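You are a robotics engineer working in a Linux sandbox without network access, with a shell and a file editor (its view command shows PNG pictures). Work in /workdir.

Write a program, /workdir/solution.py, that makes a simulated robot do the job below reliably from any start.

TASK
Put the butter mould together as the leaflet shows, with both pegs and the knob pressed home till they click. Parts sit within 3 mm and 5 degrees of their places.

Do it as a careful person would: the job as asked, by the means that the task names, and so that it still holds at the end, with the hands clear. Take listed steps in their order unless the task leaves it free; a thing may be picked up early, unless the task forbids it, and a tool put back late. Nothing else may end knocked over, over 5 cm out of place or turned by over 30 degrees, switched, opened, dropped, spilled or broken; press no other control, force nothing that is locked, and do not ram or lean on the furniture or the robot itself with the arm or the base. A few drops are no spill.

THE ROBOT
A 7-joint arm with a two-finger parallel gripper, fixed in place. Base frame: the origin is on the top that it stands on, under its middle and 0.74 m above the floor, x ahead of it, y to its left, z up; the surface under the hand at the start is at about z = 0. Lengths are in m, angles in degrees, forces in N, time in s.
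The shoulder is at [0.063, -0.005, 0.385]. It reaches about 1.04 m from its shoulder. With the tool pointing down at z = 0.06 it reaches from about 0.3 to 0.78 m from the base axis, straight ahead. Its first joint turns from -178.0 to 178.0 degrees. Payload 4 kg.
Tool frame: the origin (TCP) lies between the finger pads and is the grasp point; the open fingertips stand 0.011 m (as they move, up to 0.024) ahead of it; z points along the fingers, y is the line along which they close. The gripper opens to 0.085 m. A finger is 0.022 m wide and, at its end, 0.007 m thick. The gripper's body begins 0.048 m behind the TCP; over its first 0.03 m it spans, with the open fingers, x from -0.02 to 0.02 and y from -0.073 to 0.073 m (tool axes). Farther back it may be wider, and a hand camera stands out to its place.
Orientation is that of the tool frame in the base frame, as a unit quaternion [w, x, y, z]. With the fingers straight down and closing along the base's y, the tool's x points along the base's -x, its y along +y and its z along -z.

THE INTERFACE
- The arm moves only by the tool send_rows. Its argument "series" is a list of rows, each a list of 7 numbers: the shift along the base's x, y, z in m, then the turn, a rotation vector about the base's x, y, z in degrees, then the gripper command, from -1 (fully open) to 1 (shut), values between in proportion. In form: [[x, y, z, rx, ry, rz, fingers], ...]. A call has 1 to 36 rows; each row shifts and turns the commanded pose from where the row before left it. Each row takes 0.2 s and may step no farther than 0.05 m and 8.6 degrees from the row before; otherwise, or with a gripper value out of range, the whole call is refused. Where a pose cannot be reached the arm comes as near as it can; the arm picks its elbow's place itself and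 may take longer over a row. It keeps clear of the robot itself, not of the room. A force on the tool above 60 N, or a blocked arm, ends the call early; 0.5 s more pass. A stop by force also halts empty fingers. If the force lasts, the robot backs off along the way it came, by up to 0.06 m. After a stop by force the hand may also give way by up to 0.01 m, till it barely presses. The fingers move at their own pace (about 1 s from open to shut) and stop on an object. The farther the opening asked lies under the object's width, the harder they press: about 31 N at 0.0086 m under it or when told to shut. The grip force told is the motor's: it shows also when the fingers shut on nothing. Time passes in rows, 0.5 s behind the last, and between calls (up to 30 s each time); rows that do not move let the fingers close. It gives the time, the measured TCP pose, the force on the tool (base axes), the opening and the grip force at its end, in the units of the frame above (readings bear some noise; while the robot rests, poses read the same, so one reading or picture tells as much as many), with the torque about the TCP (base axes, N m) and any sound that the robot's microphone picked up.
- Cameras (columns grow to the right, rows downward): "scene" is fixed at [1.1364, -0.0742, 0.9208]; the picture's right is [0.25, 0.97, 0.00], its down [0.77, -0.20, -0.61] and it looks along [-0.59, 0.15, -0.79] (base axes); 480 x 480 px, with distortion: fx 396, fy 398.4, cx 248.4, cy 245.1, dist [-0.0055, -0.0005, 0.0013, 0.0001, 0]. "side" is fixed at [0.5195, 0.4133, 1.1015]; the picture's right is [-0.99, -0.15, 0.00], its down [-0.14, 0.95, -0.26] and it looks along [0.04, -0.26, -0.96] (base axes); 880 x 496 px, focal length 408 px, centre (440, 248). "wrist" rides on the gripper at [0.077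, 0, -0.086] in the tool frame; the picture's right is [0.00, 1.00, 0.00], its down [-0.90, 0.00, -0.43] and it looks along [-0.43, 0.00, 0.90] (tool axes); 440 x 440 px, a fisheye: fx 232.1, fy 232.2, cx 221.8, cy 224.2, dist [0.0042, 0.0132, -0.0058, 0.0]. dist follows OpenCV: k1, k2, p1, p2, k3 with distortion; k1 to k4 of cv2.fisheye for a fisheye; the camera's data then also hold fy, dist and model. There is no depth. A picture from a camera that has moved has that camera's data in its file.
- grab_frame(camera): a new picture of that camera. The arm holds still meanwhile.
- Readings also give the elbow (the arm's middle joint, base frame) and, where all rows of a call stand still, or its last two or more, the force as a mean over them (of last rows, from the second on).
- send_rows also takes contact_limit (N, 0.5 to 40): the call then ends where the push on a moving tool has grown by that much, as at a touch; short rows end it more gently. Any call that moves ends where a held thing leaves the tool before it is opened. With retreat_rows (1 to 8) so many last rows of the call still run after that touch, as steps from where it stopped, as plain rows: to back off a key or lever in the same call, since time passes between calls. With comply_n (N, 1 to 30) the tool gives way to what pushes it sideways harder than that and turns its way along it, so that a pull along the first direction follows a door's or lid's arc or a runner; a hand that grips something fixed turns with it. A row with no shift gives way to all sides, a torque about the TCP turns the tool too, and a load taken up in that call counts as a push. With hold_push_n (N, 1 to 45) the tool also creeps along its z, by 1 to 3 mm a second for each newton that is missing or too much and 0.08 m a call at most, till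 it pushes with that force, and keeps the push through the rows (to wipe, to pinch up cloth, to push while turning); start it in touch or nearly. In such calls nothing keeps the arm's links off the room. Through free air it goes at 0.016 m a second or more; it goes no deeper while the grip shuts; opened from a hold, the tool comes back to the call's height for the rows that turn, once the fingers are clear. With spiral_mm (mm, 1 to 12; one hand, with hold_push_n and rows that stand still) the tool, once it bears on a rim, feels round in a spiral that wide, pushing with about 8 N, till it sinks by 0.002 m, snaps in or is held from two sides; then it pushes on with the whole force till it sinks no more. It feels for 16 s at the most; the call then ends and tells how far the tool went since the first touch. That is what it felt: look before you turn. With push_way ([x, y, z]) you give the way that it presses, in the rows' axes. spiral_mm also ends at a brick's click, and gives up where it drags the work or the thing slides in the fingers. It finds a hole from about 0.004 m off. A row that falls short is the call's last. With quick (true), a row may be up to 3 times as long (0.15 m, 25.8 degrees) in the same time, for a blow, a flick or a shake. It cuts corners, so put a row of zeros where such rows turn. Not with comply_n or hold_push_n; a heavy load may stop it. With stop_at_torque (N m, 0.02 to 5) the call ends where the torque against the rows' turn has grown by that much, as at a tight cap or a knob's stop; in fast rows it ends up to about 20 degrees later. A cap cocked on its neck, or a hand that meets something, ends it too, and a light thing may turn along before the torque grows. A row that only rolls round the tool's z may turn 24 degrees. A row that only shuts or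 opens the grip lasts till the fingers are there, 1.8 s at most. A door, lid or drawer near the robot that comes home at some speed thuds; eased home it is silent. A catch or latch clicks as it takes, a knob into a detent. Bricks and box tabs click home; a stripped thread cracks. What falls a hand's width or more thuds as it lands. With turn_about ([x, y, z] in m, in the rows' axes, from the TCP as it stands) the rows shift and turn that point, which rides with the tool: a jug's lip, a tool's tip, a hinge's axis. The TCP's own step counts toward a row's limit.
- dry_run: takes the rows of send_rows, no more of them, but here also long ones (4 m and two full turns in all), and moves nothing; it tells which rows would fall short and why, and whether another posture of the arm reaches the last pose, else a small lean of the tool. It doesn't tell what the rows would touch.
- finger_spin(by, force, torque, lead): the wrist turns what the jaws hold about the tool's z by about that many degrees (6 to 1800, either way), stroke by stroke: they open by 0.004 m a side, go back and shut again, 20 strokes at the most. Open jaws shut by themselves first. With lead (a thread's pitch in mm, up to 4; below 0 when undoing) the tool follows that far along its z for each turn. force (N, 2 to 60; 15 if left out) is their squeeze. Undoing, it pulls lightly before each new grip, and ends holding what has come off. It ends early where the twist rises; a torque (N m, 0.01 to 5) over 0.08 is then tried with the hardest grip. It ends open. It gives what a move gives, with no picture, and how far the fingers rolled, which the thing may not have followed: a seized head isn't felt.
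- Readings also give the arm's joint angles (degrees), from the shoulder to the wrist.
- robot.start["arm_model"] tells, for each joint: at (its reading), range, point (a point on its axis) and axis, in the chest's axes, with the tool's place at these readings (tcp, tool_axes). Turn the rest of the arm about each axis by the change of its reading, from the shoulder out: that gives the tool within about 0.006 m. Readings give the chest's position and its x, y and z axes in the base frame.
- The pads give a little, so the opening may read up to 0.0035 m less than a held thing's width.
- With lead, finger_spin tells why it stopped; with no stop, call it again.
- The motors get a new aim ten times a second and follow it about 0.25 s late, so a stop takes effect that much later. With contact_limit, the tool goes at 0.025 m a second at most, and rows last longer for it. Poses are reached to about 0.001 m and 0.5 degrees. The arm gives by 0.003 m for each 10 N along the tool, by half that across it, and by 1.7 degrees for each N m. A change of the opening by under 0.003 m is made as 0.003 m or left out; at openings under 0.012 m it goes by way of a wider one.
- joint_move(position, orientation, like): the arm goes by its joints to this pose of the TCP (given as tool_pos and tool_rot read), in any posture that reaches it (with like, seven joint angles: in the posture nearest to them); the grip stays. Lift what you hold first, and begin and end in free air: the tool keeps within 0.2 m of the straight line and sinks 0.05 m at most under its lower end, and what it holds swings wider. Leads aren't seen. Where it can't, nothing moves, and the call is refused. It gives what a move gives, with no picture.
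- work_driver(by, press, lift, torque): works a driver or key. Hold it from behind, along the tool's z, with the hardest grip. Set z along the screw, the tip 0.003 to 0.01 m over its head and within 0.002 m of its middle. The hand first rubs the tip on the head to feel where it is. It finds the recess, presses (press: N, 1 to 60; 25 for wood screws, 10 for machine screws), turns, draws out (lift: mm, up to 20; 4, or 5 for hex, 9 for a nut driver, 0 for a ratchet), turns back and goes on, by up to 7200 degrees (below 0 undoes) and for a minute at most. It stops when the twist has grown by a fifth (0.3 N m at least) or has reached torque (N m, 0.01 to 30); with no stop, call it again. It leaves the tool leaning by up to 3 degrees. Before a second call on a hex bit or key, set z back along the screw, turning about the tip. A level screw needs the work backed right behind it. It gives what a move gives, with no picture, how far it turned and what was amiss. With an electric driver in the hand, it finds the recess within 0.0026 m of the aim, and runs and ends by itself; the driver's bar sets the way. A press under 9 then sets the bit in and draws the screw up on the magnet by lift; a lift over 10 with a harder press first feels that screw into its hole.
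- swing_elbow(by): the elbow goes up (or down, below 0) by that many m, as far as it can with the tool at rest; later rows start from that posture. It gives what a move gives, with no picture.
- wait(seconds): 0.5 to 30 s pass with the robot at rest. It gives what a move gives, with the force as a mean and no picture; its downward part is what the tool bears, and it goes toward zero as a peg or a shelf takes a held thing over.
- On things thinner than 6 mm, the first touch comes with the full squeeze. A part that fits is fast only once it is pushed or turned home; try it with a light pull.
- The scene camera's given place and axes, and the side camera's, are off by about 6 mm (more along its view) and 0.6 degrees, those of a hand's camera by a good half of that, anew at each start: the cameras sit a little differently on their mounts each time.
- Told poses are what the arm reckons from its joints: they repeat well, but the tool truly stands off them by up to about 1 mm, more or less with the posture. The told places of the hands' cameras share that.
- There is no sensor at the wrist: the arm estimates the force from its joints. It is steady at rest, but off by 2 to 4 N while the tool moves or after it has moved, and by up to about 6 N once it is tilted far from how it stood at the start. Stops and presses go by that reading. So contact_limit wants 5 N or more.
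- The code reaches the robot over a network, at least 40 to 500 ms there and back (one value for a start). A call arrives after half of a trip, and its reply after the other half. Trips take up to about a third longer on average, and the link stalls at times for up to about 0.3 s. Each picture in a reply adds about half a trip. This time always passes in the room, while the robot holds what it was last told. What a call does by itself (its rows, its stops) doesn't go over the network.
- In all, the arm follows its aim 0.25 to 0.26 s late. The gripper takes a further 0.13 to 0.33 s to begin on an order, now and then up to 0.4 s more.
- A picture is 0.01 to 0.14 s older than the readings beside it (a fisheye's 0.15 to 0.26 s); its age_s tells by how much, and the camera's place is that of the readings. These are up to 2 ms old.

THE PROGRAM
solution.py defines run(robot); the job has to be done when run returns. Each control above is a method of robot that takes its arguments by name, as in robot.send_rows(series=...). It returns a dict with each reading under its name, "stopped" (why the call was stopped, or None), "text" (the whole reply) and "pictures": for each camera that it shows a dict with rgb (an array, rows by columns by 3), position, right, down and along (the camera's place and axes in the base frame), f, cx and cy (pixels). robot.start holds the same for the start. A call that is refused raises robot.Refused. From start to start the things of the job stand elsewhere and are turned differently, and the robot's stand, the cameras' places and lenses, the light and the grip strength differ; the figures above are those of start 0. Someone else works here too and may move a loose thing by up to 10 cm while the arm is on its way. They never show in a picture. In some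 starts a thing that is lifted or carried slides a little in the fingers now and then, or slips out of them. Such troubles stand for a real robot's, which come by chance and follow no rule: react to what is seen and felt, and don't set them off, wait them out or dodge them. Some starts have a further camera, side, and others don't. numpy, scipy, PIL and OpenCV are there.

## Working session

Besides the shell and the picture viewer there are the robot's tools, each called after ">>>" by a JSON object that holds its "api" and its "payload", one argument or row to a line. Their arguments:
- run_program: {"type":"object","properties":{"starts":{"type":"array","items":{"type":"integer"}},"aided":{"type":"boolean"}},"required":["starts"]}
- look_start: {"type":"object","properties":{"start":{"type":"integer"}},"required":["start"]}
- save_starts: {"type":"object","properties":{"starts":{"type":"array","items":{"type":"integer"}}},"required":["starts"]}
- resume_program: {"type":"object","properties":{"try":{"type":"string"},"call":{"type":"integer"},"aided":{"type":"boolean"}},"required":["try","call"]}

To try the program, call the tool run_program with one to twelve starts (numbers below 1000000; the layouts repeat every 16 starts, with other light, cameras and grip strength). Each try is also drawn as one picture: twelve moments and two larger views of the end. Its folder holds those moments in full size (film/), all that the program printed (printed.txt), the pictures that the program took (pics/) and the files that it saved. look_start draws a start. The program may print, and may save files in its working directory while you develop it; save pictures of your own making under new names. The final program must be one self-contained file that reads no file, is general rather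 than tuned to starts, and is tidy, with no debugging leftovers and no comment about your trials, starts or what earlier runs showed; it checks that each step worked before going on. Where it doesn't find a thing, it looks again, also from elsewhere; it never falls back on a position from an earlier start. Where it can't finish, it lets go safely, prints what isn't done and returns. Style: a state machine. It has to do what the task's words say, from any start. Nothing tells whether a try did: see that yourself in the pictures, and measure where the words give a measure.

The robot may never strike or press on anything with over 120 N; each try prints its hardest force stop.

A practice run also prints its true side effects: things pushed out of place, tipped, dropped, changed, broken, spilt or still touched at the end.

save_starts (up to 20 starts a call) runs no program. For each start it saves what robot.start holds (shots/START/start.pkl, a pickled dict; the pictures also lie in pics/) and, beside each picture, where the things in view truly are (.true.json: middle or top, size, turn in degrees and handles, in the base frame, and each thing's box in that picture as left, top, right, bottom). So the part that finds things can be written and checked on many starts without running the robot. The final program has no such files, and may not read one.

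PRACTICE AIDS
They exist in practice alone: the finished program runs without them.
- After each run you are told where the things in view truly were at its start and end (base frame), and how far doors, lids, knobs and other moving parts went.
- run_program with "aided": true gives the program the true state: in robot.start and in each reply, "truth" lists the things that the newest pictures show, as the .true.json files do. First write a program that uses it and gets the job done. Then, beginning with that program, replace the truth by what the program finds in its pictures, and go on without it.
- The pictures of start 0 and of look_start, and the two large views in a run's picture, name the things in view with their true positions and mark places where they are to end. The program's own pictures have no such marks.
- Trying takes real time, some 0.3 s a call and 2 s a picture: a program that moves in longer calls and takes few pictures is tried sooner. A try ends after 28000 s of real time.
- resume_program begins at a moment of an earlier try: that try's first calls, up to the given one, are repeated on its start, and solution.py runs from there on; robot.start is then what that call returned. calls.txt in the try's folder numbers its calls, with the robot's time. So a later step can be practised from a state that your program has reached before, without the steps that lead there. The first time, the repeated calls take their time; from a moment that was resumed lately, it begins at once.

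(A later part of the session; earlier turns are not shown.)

View /workdir/v/a.jpg

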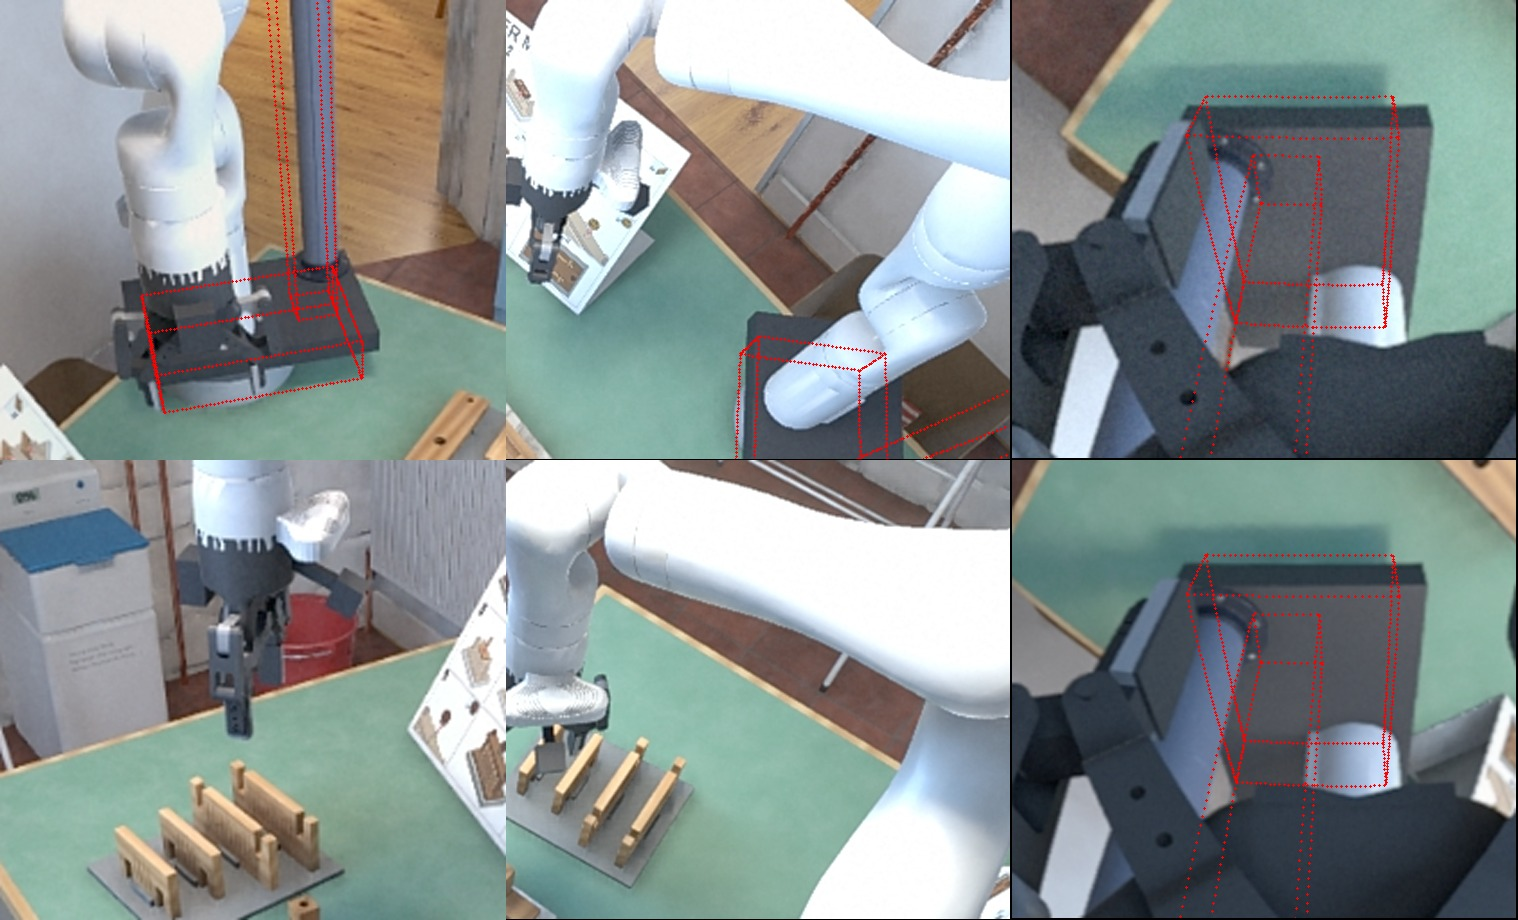

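```bash
cd /workdir; ls; wc -l src/*; cat build.py; cat src/00* 2>/dev/null; cat src/10_geom.py
```

```text
build.py
core.py
dev.py
exp1.py
explib.py
meas.py
meas2.py
meas3.py
mount0.pkl
pics
rt3.sh
runs
shots
solution.py
src
start0
t1.py
t2.py
t3.py
t4.py
tools.py
v
  249 src/10_geom.py
  134 src/20_parts.py
  289 src/30_vision.py
  128 src/35_world.py
  147 src/40_arm.py
  947 total
import glob,sys
s='\n\n'.join(open(f).read() for f in sorted(glob.glob('/workdir/src/*.py')))
open('/workdir/core.py','w').write(s)
import copy
import functools
import itertools

import cv2
import numpy as np
from scipy import linalg, ndimage
from scipy.spatial import ConvexHull, cKDTree
from scipy.spatial.transform import Rotation

MM = 1e-3
X, Y, Z = np.eye(3)


# ---------------------------------------------------------------- poses (4 x 4 matrices)

def pose(R=None, p=(0, 0, 0)):
    T = np.eye(4)
    if R is not None:
        T[:3, :3] = R
    T[:3, 3] = p
    return T


def turn(axis, degrees):
    return Rotation.from_rotvec(np.radians(degrees) * np.asarray(axis, float)).as_matrix()


def spin(axis, degrees):
    return pose(turn(axis, degrees))


def shift(x=0.0, y=0.0, z=0.0):
    return pose(None, (x, y, z))


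def moved(T, by):
    return pose(T[:3, :3], T[:3, 3] + by)


def inv(T):
    return pose(T[:3, :3].T, -T[:3, :3].T @ T[:3, 3])


def apply(T, P):
    return np.asarray(P, float) @ T[:3, :3].T + T[:3, 3]


def unit(v):
    v = np.asarray(v, float)
    return v / np.maximum(np.linalg.norm(v, axis=-1, keepdims=True), 1e-12)


def rotvec(R):
    return Rotation.from_matrix(R).as_rotvec()


def step_pose(d):
    return pose(Rotation.from_rotvec(d[3:]).as_matrix(), d[:3])


def pose_step(T):
    return np.r_[T[:3, 3], rotvec(T[:3, :3])]


def frame_at(p):
    return pose(None, p)


def heading(v):
    return float(np.degrees(np.arctan2(v[1], v[0])))


def angle(a, b):
    return float(np.degrees(np.arccos(np.clip(unit(a) @ unit(b), -1, 1))))


def wrap(degrees, period=360.0):
    return (degrees + period / 2) % period - period / 2


def aligning(a, b):
    """The least rotation that takes direction a to direction b."""
    axis = np.cross(a, b)
    if np.linalg.norm(axis) < 1e-9:
        axis = np.cross(a, X if abs(a[0]) < 0.9 else Y)
    return turn(unit(axis), angle(a, b))


# ---------------------------------------------------------------- shapes (given in mm, kept in m)

def thinned(points, gap):
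    """The points, less those that lie within `gap` of an earlier one that is kept."""
    keep, tree = np.ones(len(points), bool), cKDTree(points)
    for i in range(len(points)):
        if keep[i]:
            keep[tree.query_ball_point(points[i], gap)] = False
            keep[i] = True
    return points[keep]


class Piece:
    """A convex solid."""

    def __init__(self, corners):
        self.corners = np.asarray(corners, float) * MM
        self.planes = np.unique(ConvexHull(self.corners).equations.round(7), axis=0)
        self.centre = (self.corners.min(0) + self.corners.max(0)) / 2
        self.radius = np.linalg.norm(self.corners - self.centre, axis=1).max()

    def distance(self, P):
        return (P @ self.planes[:, :3].T + self.planes[:, 3]).max(-1)

    def outline(self):
        return self.corners if self.radius < 0.05 else self.skin(self.radius / 4)

    def skin(self, spacing):
        """Points about `spacing` apart all over the solid, its corners among them."""
        points = [self.corners]
        for a, b, c in self.corners[ConvexHull(self.corners).simplices]:
            n = int(max(np.linalg.norm([b - a, c - a, c - b], axis=1)) / spacing * 1.5) + 1
            i, j = np.triu_indices(n + 1)
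            points.append(a + np.outer(i, b - a) / n + np.outer(n - j, c - a) / n)
        points = np.concatenate(points)
        rank = (np.abs(points @ self.planes[:, :3].T + self.planes[:, 3]) < 1e-6).sum(1)
        return thinned(points[np.argsort(-rank, kind="stable")], 0.75 * spacing)

    def hides(self, P, eye, slack):
        """Which of the points the solid hides from the eye."""
        hidden = np.zeros(len(P), bool)
        ray = eye - P
        t = np.clip(((self.centre - P) * ray).sum(1) / (ray * ray).sum(1), 0, 1)
        near = np.linalg.norm(P + t[:, None] * ray - self.centre, axis=1) < self.radius + abs(slack)
        if near.any():
            out = P[near] @ self.planes[:, :3].T + self.planes[:, 3] + slack
            rate = ray[near] @ self.planes[:, :3].T
            at = -out / np.where(np.abs(rate) < 1e-12, 1e-12, rate)
            enter = np.where(rate <= -1e-12, at, 0).max(1, initial=0)
            leave = np.where(rate > -1e-12, at, 1).min(1, initial=1)
            hidden[near] = enter < leave
        return hidden


def ring(r, z, n, at=(0, 0)):
    a = np.arange(n) * 2 * np.pi / n
    return np.c_[at[0] + r * np.cos(a), at[1] + r * np.sin(a), np.full(n, float(z))]


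class Shape:
    """A union of convex pieces, with the edges by which a camera can follow it."""

    def __init__(self, spacing=2.5):
        self.spacing = spacing
        self.pieces, self.smooth = [], []
        self.points, self.tangents = np.zeros((0, 3)), np.zeros((0, 3))

    def line(self, a, b):
        a, b = np.array(a, float), np.array(b, float)
        length = np.linalg.norm(b - a)
        if length > 3.5:
            t = np.linspace(1.7, length - 1.7, max(1, round((length - 3.4) / self.spacing) + 1)) / length
            self.points = np.r_[self.points, (a + t[:, None] * (b - a)) * MM]
            self.tangents = np.r_[self.tangents, np.tile(unit(b - a), (len(t), 1))]
        return self

    def loop(self, corners):
        for a, b in zip(corners, np.roll(corners, -1, axis=0)):
            self.line(a, b)
        return self

    def rectangle(self, x0, x1, y0, y1, z):
        return self.loop([(x0, y0, z), (x1, y0, z), (x1, y1, z), (x0, y1, z)])

    def circle(self, r, z, at=(0, 0)):
        n = max(20, round(2 * np.pi * r / self.spacing))
        self.points = np.r_[self.points, ring(r, z, n, at) * MM]
        self.tangents = np.r_[self.tangents, np.cross(Z, ring(1, 0, n))]
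        return self

    def solid(self, x0, x1, y0, y1, z0, z1):
        self.pieces.append(Piece(list(itertools.product((x0, x1), (y0, y1), (z0, z1)))))
        return self

    def box(self, x0, x1, y0, y1, z0, z1, foot=True):
        self.solid(x0, x1, y0, y1, z0, z1).rectangle(x0, x1, y0, y1, z1)
        if foot:
            self.rectangle(x0, x1, y0, y1, z0)
        for x, y in itertools.product((x0, x1), (y0, y1)):
            self.line((x, y, z0), (x, y, z1))
        return self

    def lathe(self, profile):
        """A convex turned piece round z; the profile lists (radius, height)."""
        self.pieces.append(Piece(np.concatenate([ring(r, z, 16) for r, z in profile])))
        self.smooth.append(np.concatenate([ring(r, z, 48) for r, z in profile]) * MM)
        return self

    def tube(self, inner, profile):
        """A turned piece with a bore, made of sectors."""
        rings = np.array([ring(r, z, 16) for r, z in profile + [(inner, profile[0][1]), (inner, profile[-1][1])]])
        self.pieces += [Piece(np.r_[rings[:, k - 1], rings[:, k]]) for k in range(16)]
        self.smooth.append(np.concatenate([ring(r, z, 48) for r, z in profile]) * MM)
        return self.circle(inner, profile[0][1]).circle(inner, profile[-1][1])

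    def add(self, other, T):
        for piece in other.pieces:
            self.pieces.append(Piece(apply(T, piece.corners) / MM))
        self.smooth += [apply(T, cloud) for cloud in other.smooth]
        self.points = np.r_[self.points, apply(T, other.points)]
        self.tangents = np.r_[self.tangents, other.tangents @ T[:3, :3].T]
        return self

    def hides(self, P, eye, slack):
        hidden = np.zeros(len(P), bool)
        for piece in self.pieces:
            hidden |= piece.hides(P, eye, slack)
        return hidden

    def distance(self, P):
        return np.min([piece.distance(P) for piece in self.pieces], axis=0)

    def skin(self, spacing):
        spacing = max(spacing, max(piece.radius for piece in self.pieces) / 16)
        points = np.concatenate([piece.skin(spacing) for piece in self.pieces])
        return points[self.distance(points) > -0.1 * MM]

    def flesh(self, low, high):
        """Points spread evenly through the inside."""
        points = np.random.default_rng(0).uniform(low, high, (3000, 3))
        return points[self.distance(points) < 0][:300]

    def contour(self, eye):
        """Points and tangents of the edges and outlines that the eye sees (shape's own frame)."""
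        P, T = [self.points], [self.tangents]
        for cloud in self.smooth:
            view = aligning(unit(cloud.mean(0) - eye), Z)
            q = (cloud - eye) @ view.T
            flat = q[:, :2] / q[:, 2:] * np.linalg.norm(cloud.mean(0) - eye)
            order = ConvexHull(flat).vertices
            order = np.r_[order, order[0]]
            run = np.r_[0, np.cumsum(np.linalg.norm(np.diff(flat[order], axis=0), axis=1))]
            s = np.arange(0, run[-1], 0.6 * self.spacing * MM)
            along = lambda u: np.stack([np.interp(u % run[-1], run, c) for c in cloud[order].T], 1)
            P.append(along(s))
            T.append(unit(along(s + 0.5 * MM) - along(s - 0.5 * MM)))
        P, T = np.concatenate(P), np.concatenate(T)
        seen = ~self.hides(P, eye, 0.15 * MM)
        return P[seen], T[seen]
```

```bash
cd /workdir; cat src/20_parts.py
```

```text
# ---------------------------------------------------------------- the things of the job

class Kind:
    """What is known of a sort of thing: shape, colour, how it can lie and where the jaws can take it.

    `rests` are the directions of its own frame that may point up, the usual ones first. `holds` are
    (closing axis, width, point between the pads, awkwardness). `flips` are the axes of half turns
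    about its middle that leave it as it was; a `round` thing is the same at any turn about its z.
    `dyed` is the body that shows the colour, where that is not the whole shape.
    """

    def __init__(self, name, shape, colour, rests=(Z,), holds=(), flips=(), round=False, dyed=None):
        self.name, self.shape, self.colour, self.holds, self.round = name, shape, colour, holds, round
        self.dyed = (dyed or shape).pieces
        self.corners = np.concatenate([piece.corners for piece in shape.pieces])
        self.middle = (self.corners.min(0) + self.corners.max(0)) / 2
        self.radius = np.linalg.norm(self.corners - self.middle, axis=1).max()
        self.skin = shape.skin(5 * MM if self.radius > 0.03 else 3 * MM)
        self.flesh = shape.flesh(self.corners.min(0), self.corners.max(0))
        self.flips = [np.eye(4)] + [shift(*self.middle) @ spin(axis, 180) @ shift(*-self.middle) for axis in flips]
        self.rests = []
        for up in rests:
            T = pose(aligning(unit(up), Z))
            self.rests.append(moved(T, -np.r_[apply(T, self.middle)[:2], apply(T, self.corners)[:, 2].min()]))


class Thing:
    """One thing in the room; T is its pose, or None while it is not found."""

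    def __init__(self, kind, T=None):
        self.kind, self.T = kind, T

    @property
    def middle(self):
        return apply(self.T, self.kind.middle)

    def distance(self, P):
        return self.kind.shape.distance(apply(inv(self.T), P))


def base_shape():
    shape = Shape().box(-119.7, 119.7, -74.9, 74.9, 0, 19, foot=False).box(-109.75, 109.75, -54.8, 54.8, 19, 32)
    shape.rectangle(-30.6, 30.6, -14.3, 14.3, 32)
    for k in (-1, 1):
        shape.rectangle(-75.3, 75.3, k * 25.6, k * 38.3, 32)
        shape.box(k * 96 - 10.8, k * 96 + 10.8, -10.8, 10.8, 32, 90).circle(3.9, 90, (k * 96, 0))
    return shape


def wall_shape(length, height, notch, root, notches_up):
    inner, outer = notch
    level = (lambda z: z) if notches_up else (lambda z: height - z)
    half = [(length, 0), (length, height), (outer, height), (outer, root), (inner, root), (inner, height)]
    outline = [(x, level(z)) for x, z in half] + [(-x, level(z)) for x, z in half[::-1]]
    shape = Shape()
    for y in (-5.9, 5.9):
        shape.loop([(x, y, z) for x, z in outline])
    for x, z in outline:
        shape.line((x, -5.9, z), (x, 5.9, z))
    shape.solid(-length, length, -5.9, 5.9, level(0), level(root)).solid(-inner, inner, -5.9, 5.9, 0, height)
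    return shape.solid(outer, length, -5.9, 5.9, 0, height).solid(-length, -outer, -5.9, 5.9, 0, height)


def board_shape():
    shape = Shape().box(-120, 120, -120, 120, 0, 8, foot=False).add(PEG_HOLDER, np.eye(4))
    return shape.solid(-65, -55, 54, 118, 8, 16).solid(55, 65, 54, 118, 8, 16)


def leaflet_shape():
    shape = Shape(10).loop([(-210, -96, 0), (210, -96, 0), (210, 39, 265), (-210, 39, 265)])
    shape.pieces.append(Piece([(x, y, z) for x in (-210, 210) for y, z in ((-96, 0), (39, 265), (96, 0))]))
    return shape


PEG_HOLDER = Shape().box(-110, -20, -100, -70, 8, 26, foot=False).circle(4.5, 26, (-90, -85)).circle(4.5, 26, (-40, -85))
BASE = Kind("base", base_shape(), "wood", flips=[Z], dyed=Shape().solid(-110, 110, -55, 55, 19, 32))
RACK = Kind("slotted board", Shape().box(-90, 90, -110, 110, 0, 8, foot=False), "slate", flips=[Z])
BOARD = Kind("butter board", board_shape(), "slate", dyed=Shape().solid(-120, 120, -120, 120, 0, 8))
LEAFLET = Kind("leaflet", leaflet_shape(), "white")
BLOCK = Kind("carved block", Shape().box(-49.4, 49.4, -25.4, 25.4, 8, 20).solid(-30, 30, -14, 14, 0, 8), "carved",
             rests=[Z, -Z, Y, X], flips=[Z],
             holds=[(Y, 51, (0, 0, 14), 0), (Y, 51, (25, 0, 14), 1), (Y, 51, (-25, 0, 14), 1)])
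LONG_SIDE = Kind("long side", wall_shape(74.6, 64, (49.4, 62.6), 34.5, True), "beech", rests=[Z, Y, -Z, X], flips=[Z],
                 holds=[(Y, 12, (0, 0, 50), 0), (Y, 12, (0, 0, 14), 1), (Y, 12, (35, 0, 45), 2), (Y, 12, (-35, 0, 45), 2),
                        (Z, 64, (0, 0, 32), 1), (Z, 64, (35, 0, 32), 1), (Z, 64, (-35, 0, 32), 1)])
SHORT_END = Kind("short end", wall_shape(51.5, 58, (25.3, 38.8), 28, False), "beech", rests=[Z, Y, -Z, X], flips=[Z],
                 holds=[(Y, 12, (0, 0, 46), 0), (Y, 12, (0, 0, 14), 1), (Y, 12, (14, 0, 44), 2), (Y, 12, (-14, 0, 44), 2),
                        (Z, 58, (0, 0, 29), 1), (Z, 58, (14, 0, 29), 1), (Z, 58, (-14, 0, 29), 1)])
PLUNGER = Kind("plunger", Shape().box(-49.4, 49.4, -25.4, 25.4, 0, 10).lathe([(8, 10), (8, 75), (7, 76)])
               .lathe([(5, 76), (5, 86), (4, 87)]), "beech", rests=[Z, (0, 1, -0.27), (1, 0, -0.58)], flips=[Z],
               holds=[(X, 16, (0, 0, 62), 0), (Y, 16, (0, 0, 62), 0), (Y, 51, (30, 0, 5), 4), (Y, 51, (-30, 0, 5), 4)])
YOKE = Kind("yoke", Shape().box(-109.8, 109.8, -24.9, 24.9, 0, 12).circle(8.1, 12).circle(8.1, 0)
            .circle(4, 12, (96, 0)).circle(4, 12, (-96, 0)).circle(4, 0, (96, 0)).circle(4, 0, (-96, 0)), "beech",
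            rests=[Z, Y], flips=[X, Y, Z],
            holds=[(Y, 50, (0, 0, 6), 0), (Y, 50, (25, 0, 6), 2), (Y, 50, (-25, 0, 6), 2), (Z, 12, (22, 0, 6), 2)])
PEG = Kind("peg", Shape(2).lathe([(2.6, 0), (4.05, 2), (4.05, 27.3)])
           .lathe([(8.4, 27.3), (9, 27.9), (9, 38.2), (7.8, 42), (5.3, 44.8)]), "walnut", rests=[X, Z, -Z], round=True,
           holds=[(Y, 18, (0, 0, 33), 0), (Y, 8, (0, 0, 14), 3), (Z, 45, (0, 0, 22.4), 2)])
COLLAR = Kind("collar", Shape(2).tube(8.5, [(15.2, 0), (15.9, 0.7), (15.9, 11.3), (15.2, 12)]), "brass",
              rests=[Z, (0.42, 0, 1), X], flips=[X], round=True, dyed=Shape().lathe([(15.9, 0), (15.9, 12)]),
              holds=[(Y, 32, (0, 0, 6), 0), (Z, 12, (0, 0, 6), 2)])
KNOB = Kind("knob", Shape(2).lathe([(12.4, 0), (12.4, 2.5), (11, 6)])
            .lathe([(11, 6), (16.8, 12), (17.8, 17.7), (17.6, 22), (15, 26), (8, 28.5), (1, 29)]), "walnut",
            rests=[Z, (1, 0, 0.29), -Z], round=True, holds=[(Y, 35.6, (0, 0, 18), 0), (Z, 29, (0, 0, 14.5), 3)])


# ---------------------------------------------------------------- the hand

SPAN = 0.0853


def fingertip(opening):
    """How far the fingertips stand ahead of the TCP."""
    return np.sqrt(0.0575 ** 2 - (0.037 - (SPAN - opening) / 2) ** 2) - 0.033


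@functools.lru_cache(maxsize=None)
def hand(opening_mm):
    """The gripper with its camera and wrist in the tool frame: its shape, and points all over its skin."""
    u, t = opening_mm / 2, fingertip(opening_mm * MM) / MM
    outlines = [(11, [(u, t), (u + 7, t), (u + 7, t - 38), (u, t - 38)]),
                (14, [(u + 6, t - 12), (u + 13, t - 14), (u + 31, t - 45), (u + 31, t - 57), (u + 2, t - 51)]),
                (20, [(u + 1, t - 40), (u + 14, t - 40), (6, -80), (20, -84)]),
                (14, [(u + 17, t - 51), (u + 32, t - 51), (u / 4 + 60, -u / 2 - 72), (30, -92), (24, -75)])]
    shape = Shape()
    for half, outline in outlines:
        for side in (-1, 1):
            shape.pieces.append(Piece([(x, side * y, z) for x in (-half, half) for y, z in outline]))
    shape.pieces.append(Piece([(x * a, y * b, z) for a, b, z in ((22, 40, -60), (38, 43, -95), (40, 43, -150))
                               for x in (-1, 1) for y in (-1, 1)]))
    sight = copy.deepcopy(shape)
    shape.lathe([(50, -330), (50, -150)]).solid(30, 115, -24, 24, -130, -72).solid(30, 88, -48, 48, -185, -135)
    skin = [piece.skin(spacing * MM) for piece, spacing in zip(shape.pieces, [3.5] * 2 + [7] * 2 + [14] * 5 + [22] * 3)]
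    return sight, np.concatenate(skin)
```

```bash
cd /workdir; cat src/30_vision.py
```

```text
# ---------------------------------------------------------------- pictures

def soft(x, width):
    return 1 / (1 + np.exp(np.clip(-x / width, -30, 30)))


class Camera:
    """What is learnt of the hand's camera: how it sits on its mount, and the table's colour in it."""

    def __init__(self):
        self.mount = np.eye(4)
        self.margin = 12
        self.table = None

    def learn_colour(self, views):
        rgb = np.concatenate([view.image[30:230:3, 80:360:3].reshape(-1, 3) for view in views])
        chroma = np.log((rgb[:, [0, 2]] + 6) / (rgb[:, [1]] + 6))
        counts, *edges = np.histogram2d(*chroma.T, bins=60, range=[(-0.9, -0.15), (-0.6, 0.3)], weights=rgb[:, 1])
        peak = np.unravel_index(ndimage.gaussian_filter(counts, 2).argmax(), counts.shape)
        near = np.linalg.norm(chroma - [edge[k] for edge, k in zip(edges, peak)], axis=1) < 0.1
        self.table = np.median(rgb[near], axis=0)


class View:
    """One picture of the hand's fisheye camera."""

    def __init__(self, picture, camera, tool, opening):
        self.camera, self.tool = camera, tool
        axes = np.c_[picture["right"], picture["down"], picture["along"]]
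        self.told = pose(Rotation.from_matrix(axes).as_matrix(), picture["position"])
        self.focal = np.array([picture["f"], picture.get("fy", picture["f"])], float)
        self.centre = np.array([picture["cx"], picture["cy"]], float)
        self.dist = np.asarray(picture["dist"], float)
        self.image = cv2.GaussianBlur(np.asarray(picture["rgb"], np.float32), (0, 0), 0.6)
        fingers = self.silhouette(hand(round(opening / MM))[0].pieces, tool, camera.margin)
        rows, columns = np.indices(fingers.shape)
        self.clear = np.pad(~fingers[4:-4, 4:-4], 4)
        self.clear &= np.hypot(columns - self.centre[0], rows - self.centre[1]) < 0.53 * fingers.shape[1]

    @property
    def T(self):
        return self.told @ self.camera.mount

    @property
    def eye(self):
        return self.T[:3, 3]

    def project(self, P):
        x, y, z = np.moveaxis(apply(inv(self.T), P), -1, 0)
        r = np.maximum(np.hypot(x, y), 1e-12)
        a = np.minimum(np.arctan2(r, z), 1.6)
        d, a2 = self.dist, a * a
        s = a * (1 + a2 * (d[0] + a2 * (d[1] + a2 * (d[2] + a2 * d[3])))) / r
        return np.stack([x * s, y * s], -1) * self.focal + self.centre

    def sees(self, q):
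        column, row = np.moveaxis(np.clip(np.rint(q), 0, np.array(self.clear.shape[::-1]) - 1).astype(int), -1, 0)
        return self.clear[row, column]

    def silhouette(self, pieces, T, grown=0):
        mask = np.zeros(self.image.shape[:2], np.uint8)
        for piece in pieces:
            q = np.rint(self.project(apply(T, piece.outline)) * 8).astype(np.int32)
            cv2.fillConvexPoly(mask, cv2.convexHull(q), 1, shift=3)
        return grow(mask, grown)

    def colours(self):
        """How well each pixel suits each material."""
        level = np.log((cv2.GaussianBlur(self.image, (0, 0), 0.6) + 6) / (self.camera.table + 6)).astype(np.float32)
        red, blue = level[..., 0] - level[..., 1], level[..., 2] - level[..., 1]
        glare = soft(self.image[..., 0] - min(238, 1.72 * self.camera.table[0]), 4)
        table = soft(0.15 - red, 0.025) * soft(blue + 0.15, 0.03) * (1 - glare)
        warm = soft(red - blue - 0.42 + 0.07 * glare + 0.1 * soft(-0.2 - level[..., 1], 0.05), 0.03)
        dark = soft(blue + 0.45 * red - 0.13, 0.03) * (1 - glare)
        yellow = soft(-blue - 0.62 * red, 0.03)
        grey = (1 - table) * (1 - warm)
        cream = glare * (0.5 + 0.5 * soft(0.03 - blue, 0.02))
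        return dict(table=table, wood=warm, beech=np.maximum(warm * (1 - 0.5 * dark), cream),
                    carved=np.maximum(warm * (0.6 + 0.4 * dark), cream), walnut=warm * (0.1 + 0.9 * dark),
                    brass=np.maximum(warm * (0.3 * (1 - dark) + 0.7 * yellow), 0.9 * glare),
                    white=grey * np.maximum(soft(level[..., 0] - 0.45, 0.05), glare) + 0.4 * warm,
                    slate=grey * (1 - 0.3 * glare) + 0.6 * warm)


def grow(mask, by):
    disc = cv2.getStructuringElement(cv2.MORPH_ELLIPSE, (2 * by + 1, 2 * by + 1))
    return cv2.dilate(mask.astype(np.uint8), disc) > 0


def sample(image, q):
    q = np.asarray(q, np.float32)
    flat = q.reshape(-1, 2)
    rows = np.resize(flat, (-(-max(len(flat), 1) // 1024), 1024, 2))
    out = cv2.remap(image, rows, None, cv2.INTER_LINEAR, borderMode=cv2.BORDER_REPLICATE)
    return out.reshape((-1,) + image.shape[2:])[:len(flat)].reshape(q.shape[:-1] + image.shape[2:])


# ---------------------------------------------------------------- fitting shapes to edges

def visible_contour(view, shape, T, others):
    """The shape's contour at pose T, less what is hidden and what runs too close together to tell apart."""
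    local, tangent = shape.contour(apply(inv(T), view.eye))
    P = apply(T, local)
    q = view.project(P)
    keep = view.sees(q)
    for other in others:
        back = inv(other.T)
        keep[keep] = ~other.kind.shape.hides(apply(back, P[keep]), apply(back, view.eye), 0.3 * MM)
    local, P, q, tangent = local[keep], P[keep], q[keep], tangent[keep]
    along = view.project(P + tangent @ T[:3, :3].T * 0.2 * MM) - q
    keep = np.linalg.norm(along, axis=1) > 0.3 * view.focal[0] * 0.2 * MM / np.linalg.norm(P - view.eye, axis=1)
    normal = unit(along)[:, ::-1] * (1, -1)
    if len(q) > 1:
        i, j = cKDTree(q).query_pairs(5.0, output_type="ndarray").T
        gap = np.abs(((q[j] - q[i]) * normal[i]).sum(1))
        crowded = (np.abs((normal[i] * normal[j]).sum(1)) > 0.95) & (gap > 0.9) & (gap < 2.8)
        top = np.where(P[i, 2] > P[j, 2] + 3 * MM, i, np.where(P[j, 2] > P[i, 2] + 3 * MM, j, -1))
        keep[i[crowded & (top != i)]] = keep[j[crowded & (top != j)]] = False
    return local[keep], normal[keep]


def find_edges(view, q, normal, reach):
    """For each point, the offset (px) along its normal of the likeliest edge, and that edge's strength."""
    s = np.arange(-reach - 1.5, reach + 1.51, 0.5)
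    side = normal[:, ::-1] * (1, -1)
    line = q[:, None] + s[None, :, None] * normal[:, None]
    colour = sum(sample(view.image, line + k * side[:, None]) for k in (-1.4, 0, 1.4)) / 3
    level = (colour[:, 2:] + colour[:, :-2]).mean(2) / 2
    slope = np.linalg.norm(colour[:, 2:] - colour[:, :-2], axis=2) / np.sqrt(level + 25) * 11
    s = s[1:-1]
    peak = (slope[:, 1:-1] >= slope[:, :-2]) & (slope[:, 1:-1] > slope[:, 2:])
    merit = np.where(peak, np.sqrt(slope[:, 1:-1]) * np.exp(-0.5 * (s[1:-1] / (0.8 * reach)) ** 2), 0)
    k = merit.argmax(1) + 1
    rows = np.arange(len(q))
    a, b, c = slope[rows, k - 1], slope[rows, k], slope[rows, k + 1]
    offset = s[k] + 0.25 * np.clip((a - c) / np.minimum(a - 2 * b + c, -1e-6), -1, 1)
    return offset, np.where(merit.max(1) > 0, b, 0)


def edge_terms(view, contour, T, reach):
    """Per contour point: its place, how its picture moves along the normal with it, the edge's offset, a weight."""
    P, normal = apply(T, contour[0]), contour[1]
    q = view.project(P)
    offset, strength = find_edges(view, q, normal, reach)
    grad = np.stack([((view.project(P + 1e-5 * e) - q) * normal).sum(1) / 1e-5 for e in np.eye(3)], 1)
    return P, grad, offset, np.clip((strength - 4) / 12, 0, 1) / (1 + (offset / (0.3 * reach)) ** 2) ** 2


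def jacobian(frame, P, grad):
    R = frame[:3, :3]
    return np.c_[grad @ R, np.cross(P - frame[:3, 3], grad) @ R]


def spread(*mm_and_degrees):
    return np.r_[np.array(mm_and_degrees[:3]) * MM, np.radians(mm_and_degrees[3:])]


def fit(shape, T, views, others, frame, sigma, reaches):
    """Moves the shape from T till its contour lies on the edges; `sigma` is how far it may be off in `frame`.

    Gives the pose, and the share of the contour that has found an edge, the worst direction counting half.
    """
    start, d = inv(frame) @ T, np.zeros(6)
    for k, reach in enumerate(reaches):
        if k % 3 == 0:
            contours = [(view, visible_contour(view, shape, T, others)) for view in views]
        terms = [edge_terms(view, contour, T, reach) for view, contour in contours if len(contour[0])]
        if sum(len(term[0]) for term in terms) < 8:
            return T, 0.0
        P, grad, offset, weight = map(np.concatenate, zip(*terms))
        J = jacobian(moved(frame, frame[:3, :3] @ d[:3]), P, grad)
        d = d + np.linalg.solve(J.T @ (J * weight[:, None]) + np.diag(sigma ** -2.0),
                                J.T @ (weight * offset) - d / sigma ** 2)
        T = frame @ step_pose(d) @ start
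    J = jacobian(frame_at(P.mean(0)), P, grad)[:, :2]
    every = J.T @ J + np.eye(2)
    weakest = linalg.eigvalsh(J.T @ (J * weight[:, None]), every)[0]
    return T, float(weight.mean() + weakest) / 2


def calibrate(camera, shape, T, views):
    """Fits the pose of a thing that stands on the table together with the camera's seat on its mount."""
    sigma = np.r_[spread(100, 100, 1, 0.5, 0.5, 20), spread(4, 4, 4, 0.4, 0.4, 0.4)] / 3
    level = pose(turn(Z, heading(T[:3, 0])), np.r_[T[:2, 3], 0])
    for reach in (10, 10, 8, 8, 6, 6, 4, 4, 3, 3, 2.5, 2.5):
        H = np.diag(sigma ** -2.0)
        g = -H @ np.r_[pose_step(inv(level) @ T), pose_step(camera.mount)]
        for view in views:
            contour = visible_contour(view, shape, T, [])
            if len(contour[0]):
                P, grad, offset, weight = edge_terms(view, contour, T, reach)
                J = np.c_[jacobian(T, P, grad), -jacobian(view.T, P, grad)]
                H, g = H + J.T @ (J * weight[:, None]), g + J.T @ (weight * offset)
        d = np.linalg.solve(H, g)
        T, camera.mount = T @ step_pose(d[:6]), camera.mount @ step_pose(d[6:])
    camera.margin = 5
    return T


# ---------------------------------------------------------------- finding things

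def unexplained(view, kind, others):
    """The view's map of the kind's colour, toned down where other things account for it."""
    colour = view.colours[kind.colour].copy()
    for other in others:
        if other.kind.holds or other.kind.colour == "wood" and not kind.round or other.kind.colour == kind.colour:
            mask = view.silhouette(other.kind.shape.pieces, other.T, 1)
            colour[mask] = np.minimum(colour[mask], 0.3 if kind.colour != "slate" else 0.5)
    return colour


def colour_match(kind, T, views, others):
    """How much more of the kind's colour lies inside its outline than just round it."""
    inside, outside = [np.zeros(0)], [np.full(5, 0.5)]
    for view in views:
        if view.sees(view.project(apply(T, kind.middle))):
            body = view.silhouette(kind.dyed, T)
            colour = unexplained(view, kind, others)
            inside.append(colour[~grow(~body, 1) & view.clear])
            outside.append(colour[grow(body, 4) & ~grow(body, 1) & view.clear])
    inside, outside = np.concatenate(inside), np.concatenate(outside)
    return float(inside.mean() - outside.mean()) if len(inside) > 10 else 0.0


@functools.lru_cache(maxsize=None)
def probes(kind, rest):
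    """Points in a resting thing, most just under its top, and points in the air round it, with weights."""
    T, step = kind.rests[rest], max(2 * MM, kind.radius / 22)
    corners = apply(T, kind.corners)
    x, y = [np.arange(-n, n + 1) * step for n in np.ceil((np.abs(corners[:, :2]).max(0) + 10 * MM) / step + 1)]
    z = np.arange(corners[:, 2].max() - 2 * MM, 0, -max(2 * MM, step / 2))
    P = np.stack(np.meshgrid(x, y, z, indexing="ij"), -1).reshape(-1, len(z), 3)
    depth = np.min([piece.distance(apply(inv(T), P)) for piece in kind.dyed], axis=0)
    depth = np.maximum(depth, -0.5 * MM)
    top = (depth < depth.min(1, keepdims=True) + 0.2 * MM).argmax(1)
    P, depth = P[np.arange(len(P)), top], depth.min(1)
    inner, outer = P[depth < 0], P[(depth > 2 * MM) & (depth < 3 * MM + max(4 * MM, step))]
    inner, outer = [Q[np.random.default_rng(0).permutation(len(Q))[:100]] for Q in (inner, outer)]
    if kind.holds:
        inner = np.r_[inner, apply(T, kind.flesh[:len(inner) // 2])]
    return np.r_[inner, outer], np.r_[np.full(len(inner), 1 / len(inner)), np.full(len(outer), -1 / len(outer))]


class Chart:
    """The colours that a set of views agree on, over a patch of the table and the air above it."""

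    def __init__(self, views, low, high, cell=3 * MM):
        self.views, self.cell, self.storeys = views, cell, {}
        self.grid = np.stack(np.meshgrid(*[np.arange(a, b, cell) for a, b in zip(low, high)], indexing="ij"), -1)

    def layer(self, images, storey):
        """The agreement of the images, one for each view, at the height of a storey."""
        if storey not in self.storeys:
            P = np.dstack([self.grid, np.full(self.grid.shape[:2], storey * 2 * self.cell)])
            pixels = [view.project(P).astype(np.float32) for view in self.views]
            weights = np.array([view.sees(q) * np.clip(unit(view.eye - P)[..., 2] - 0.5, 0, 1) ** 2
                                for view, q in zip(self.views, pixels)], np.float32)
            self.storeys[storey] = list(zip(pixels, weights / (weights.sum(0) + 1e-4)))
        return sum(weight * cv2.remap(np.sqrt(image), q, None, cv2.INTER_LINEAR)
                   for image, (q, weight) in zip(images, self.storeys[storey])) ** 2

    def propose(self, kind, rest, level, images, allowed, count):
        """The poses at which the images best fill the kind's outline."""
        points, weight = probes(kind, rest)
        storeys, storey = np.unique(np.rint((points[:, 2] + level) / (2 * self.cell)).astype(int), return_inverse=True)
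        volume = np.array([self.layer(images, k) for k in storeys])
        filled = ndimage.uniform_filter(volume[np.bincount(storey[weight > 0]).argmax()], 1 + 2 * int(kind.round) * 3)
        allowed = allowed & (filled > (0.1 if kind.round else 0.25))
        if kind.radius > 42 * self.cell:
            allowed[::2], allowed[:, ::2] = False, False
        cells = np.flatnonzero(allowed)
        upright = kind.round and abs(kind.rests[rest][2, 2]) > 0.99
        period = 180 if any(abs((kind.rests[rest] @ F @ inv(kind.rests[rest]))[0, 0] + 1) < 1e-3 and
                            (kind.rests[rest] @ F @ inv(kind.rests[rest]))[2, 2] > 0.99 for F in kind.flips) else 360
        yaws = [0] if upright else np.arange(0, period, np.clip(round(0.3 / kind.radius), 4, 15))
        found = []
        for yaw in yaws:
            i, j = np.rint(points @ turn(Z, yaw)[:2].T / self.cell).astype(int).T
            score = volume.take(cells[:, None] + (storey * allowed.shape[0] + i) * allowed.shape[1] + j, mode="clip") @ weight
            best = np.argsort(-score)[:150]
            found += [(score[k], *self.grid.reshape(-1, 2)[cells[k]], yaw) for k in best if score[k] > 0.15]
        found, chosen = np.array(sorted(found, reverse=True)).reshape(-1, 4), []
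        while len(found) and len(chosen) < count:
            score, x, y, yaw = found[0]
            chosen.append((score, shift(x, y, level) @ spin(Z, yaw) @ kind.rests[rest]))
            found = found[(np.hypot(found[:, 1] - x, found[:, 2] - y) > max(8 * MM, 0.3 * kind.radius))
                          | (np.abs(wrap(found[:, 3] - yaw, period)) > 35)]
        return chosen
```

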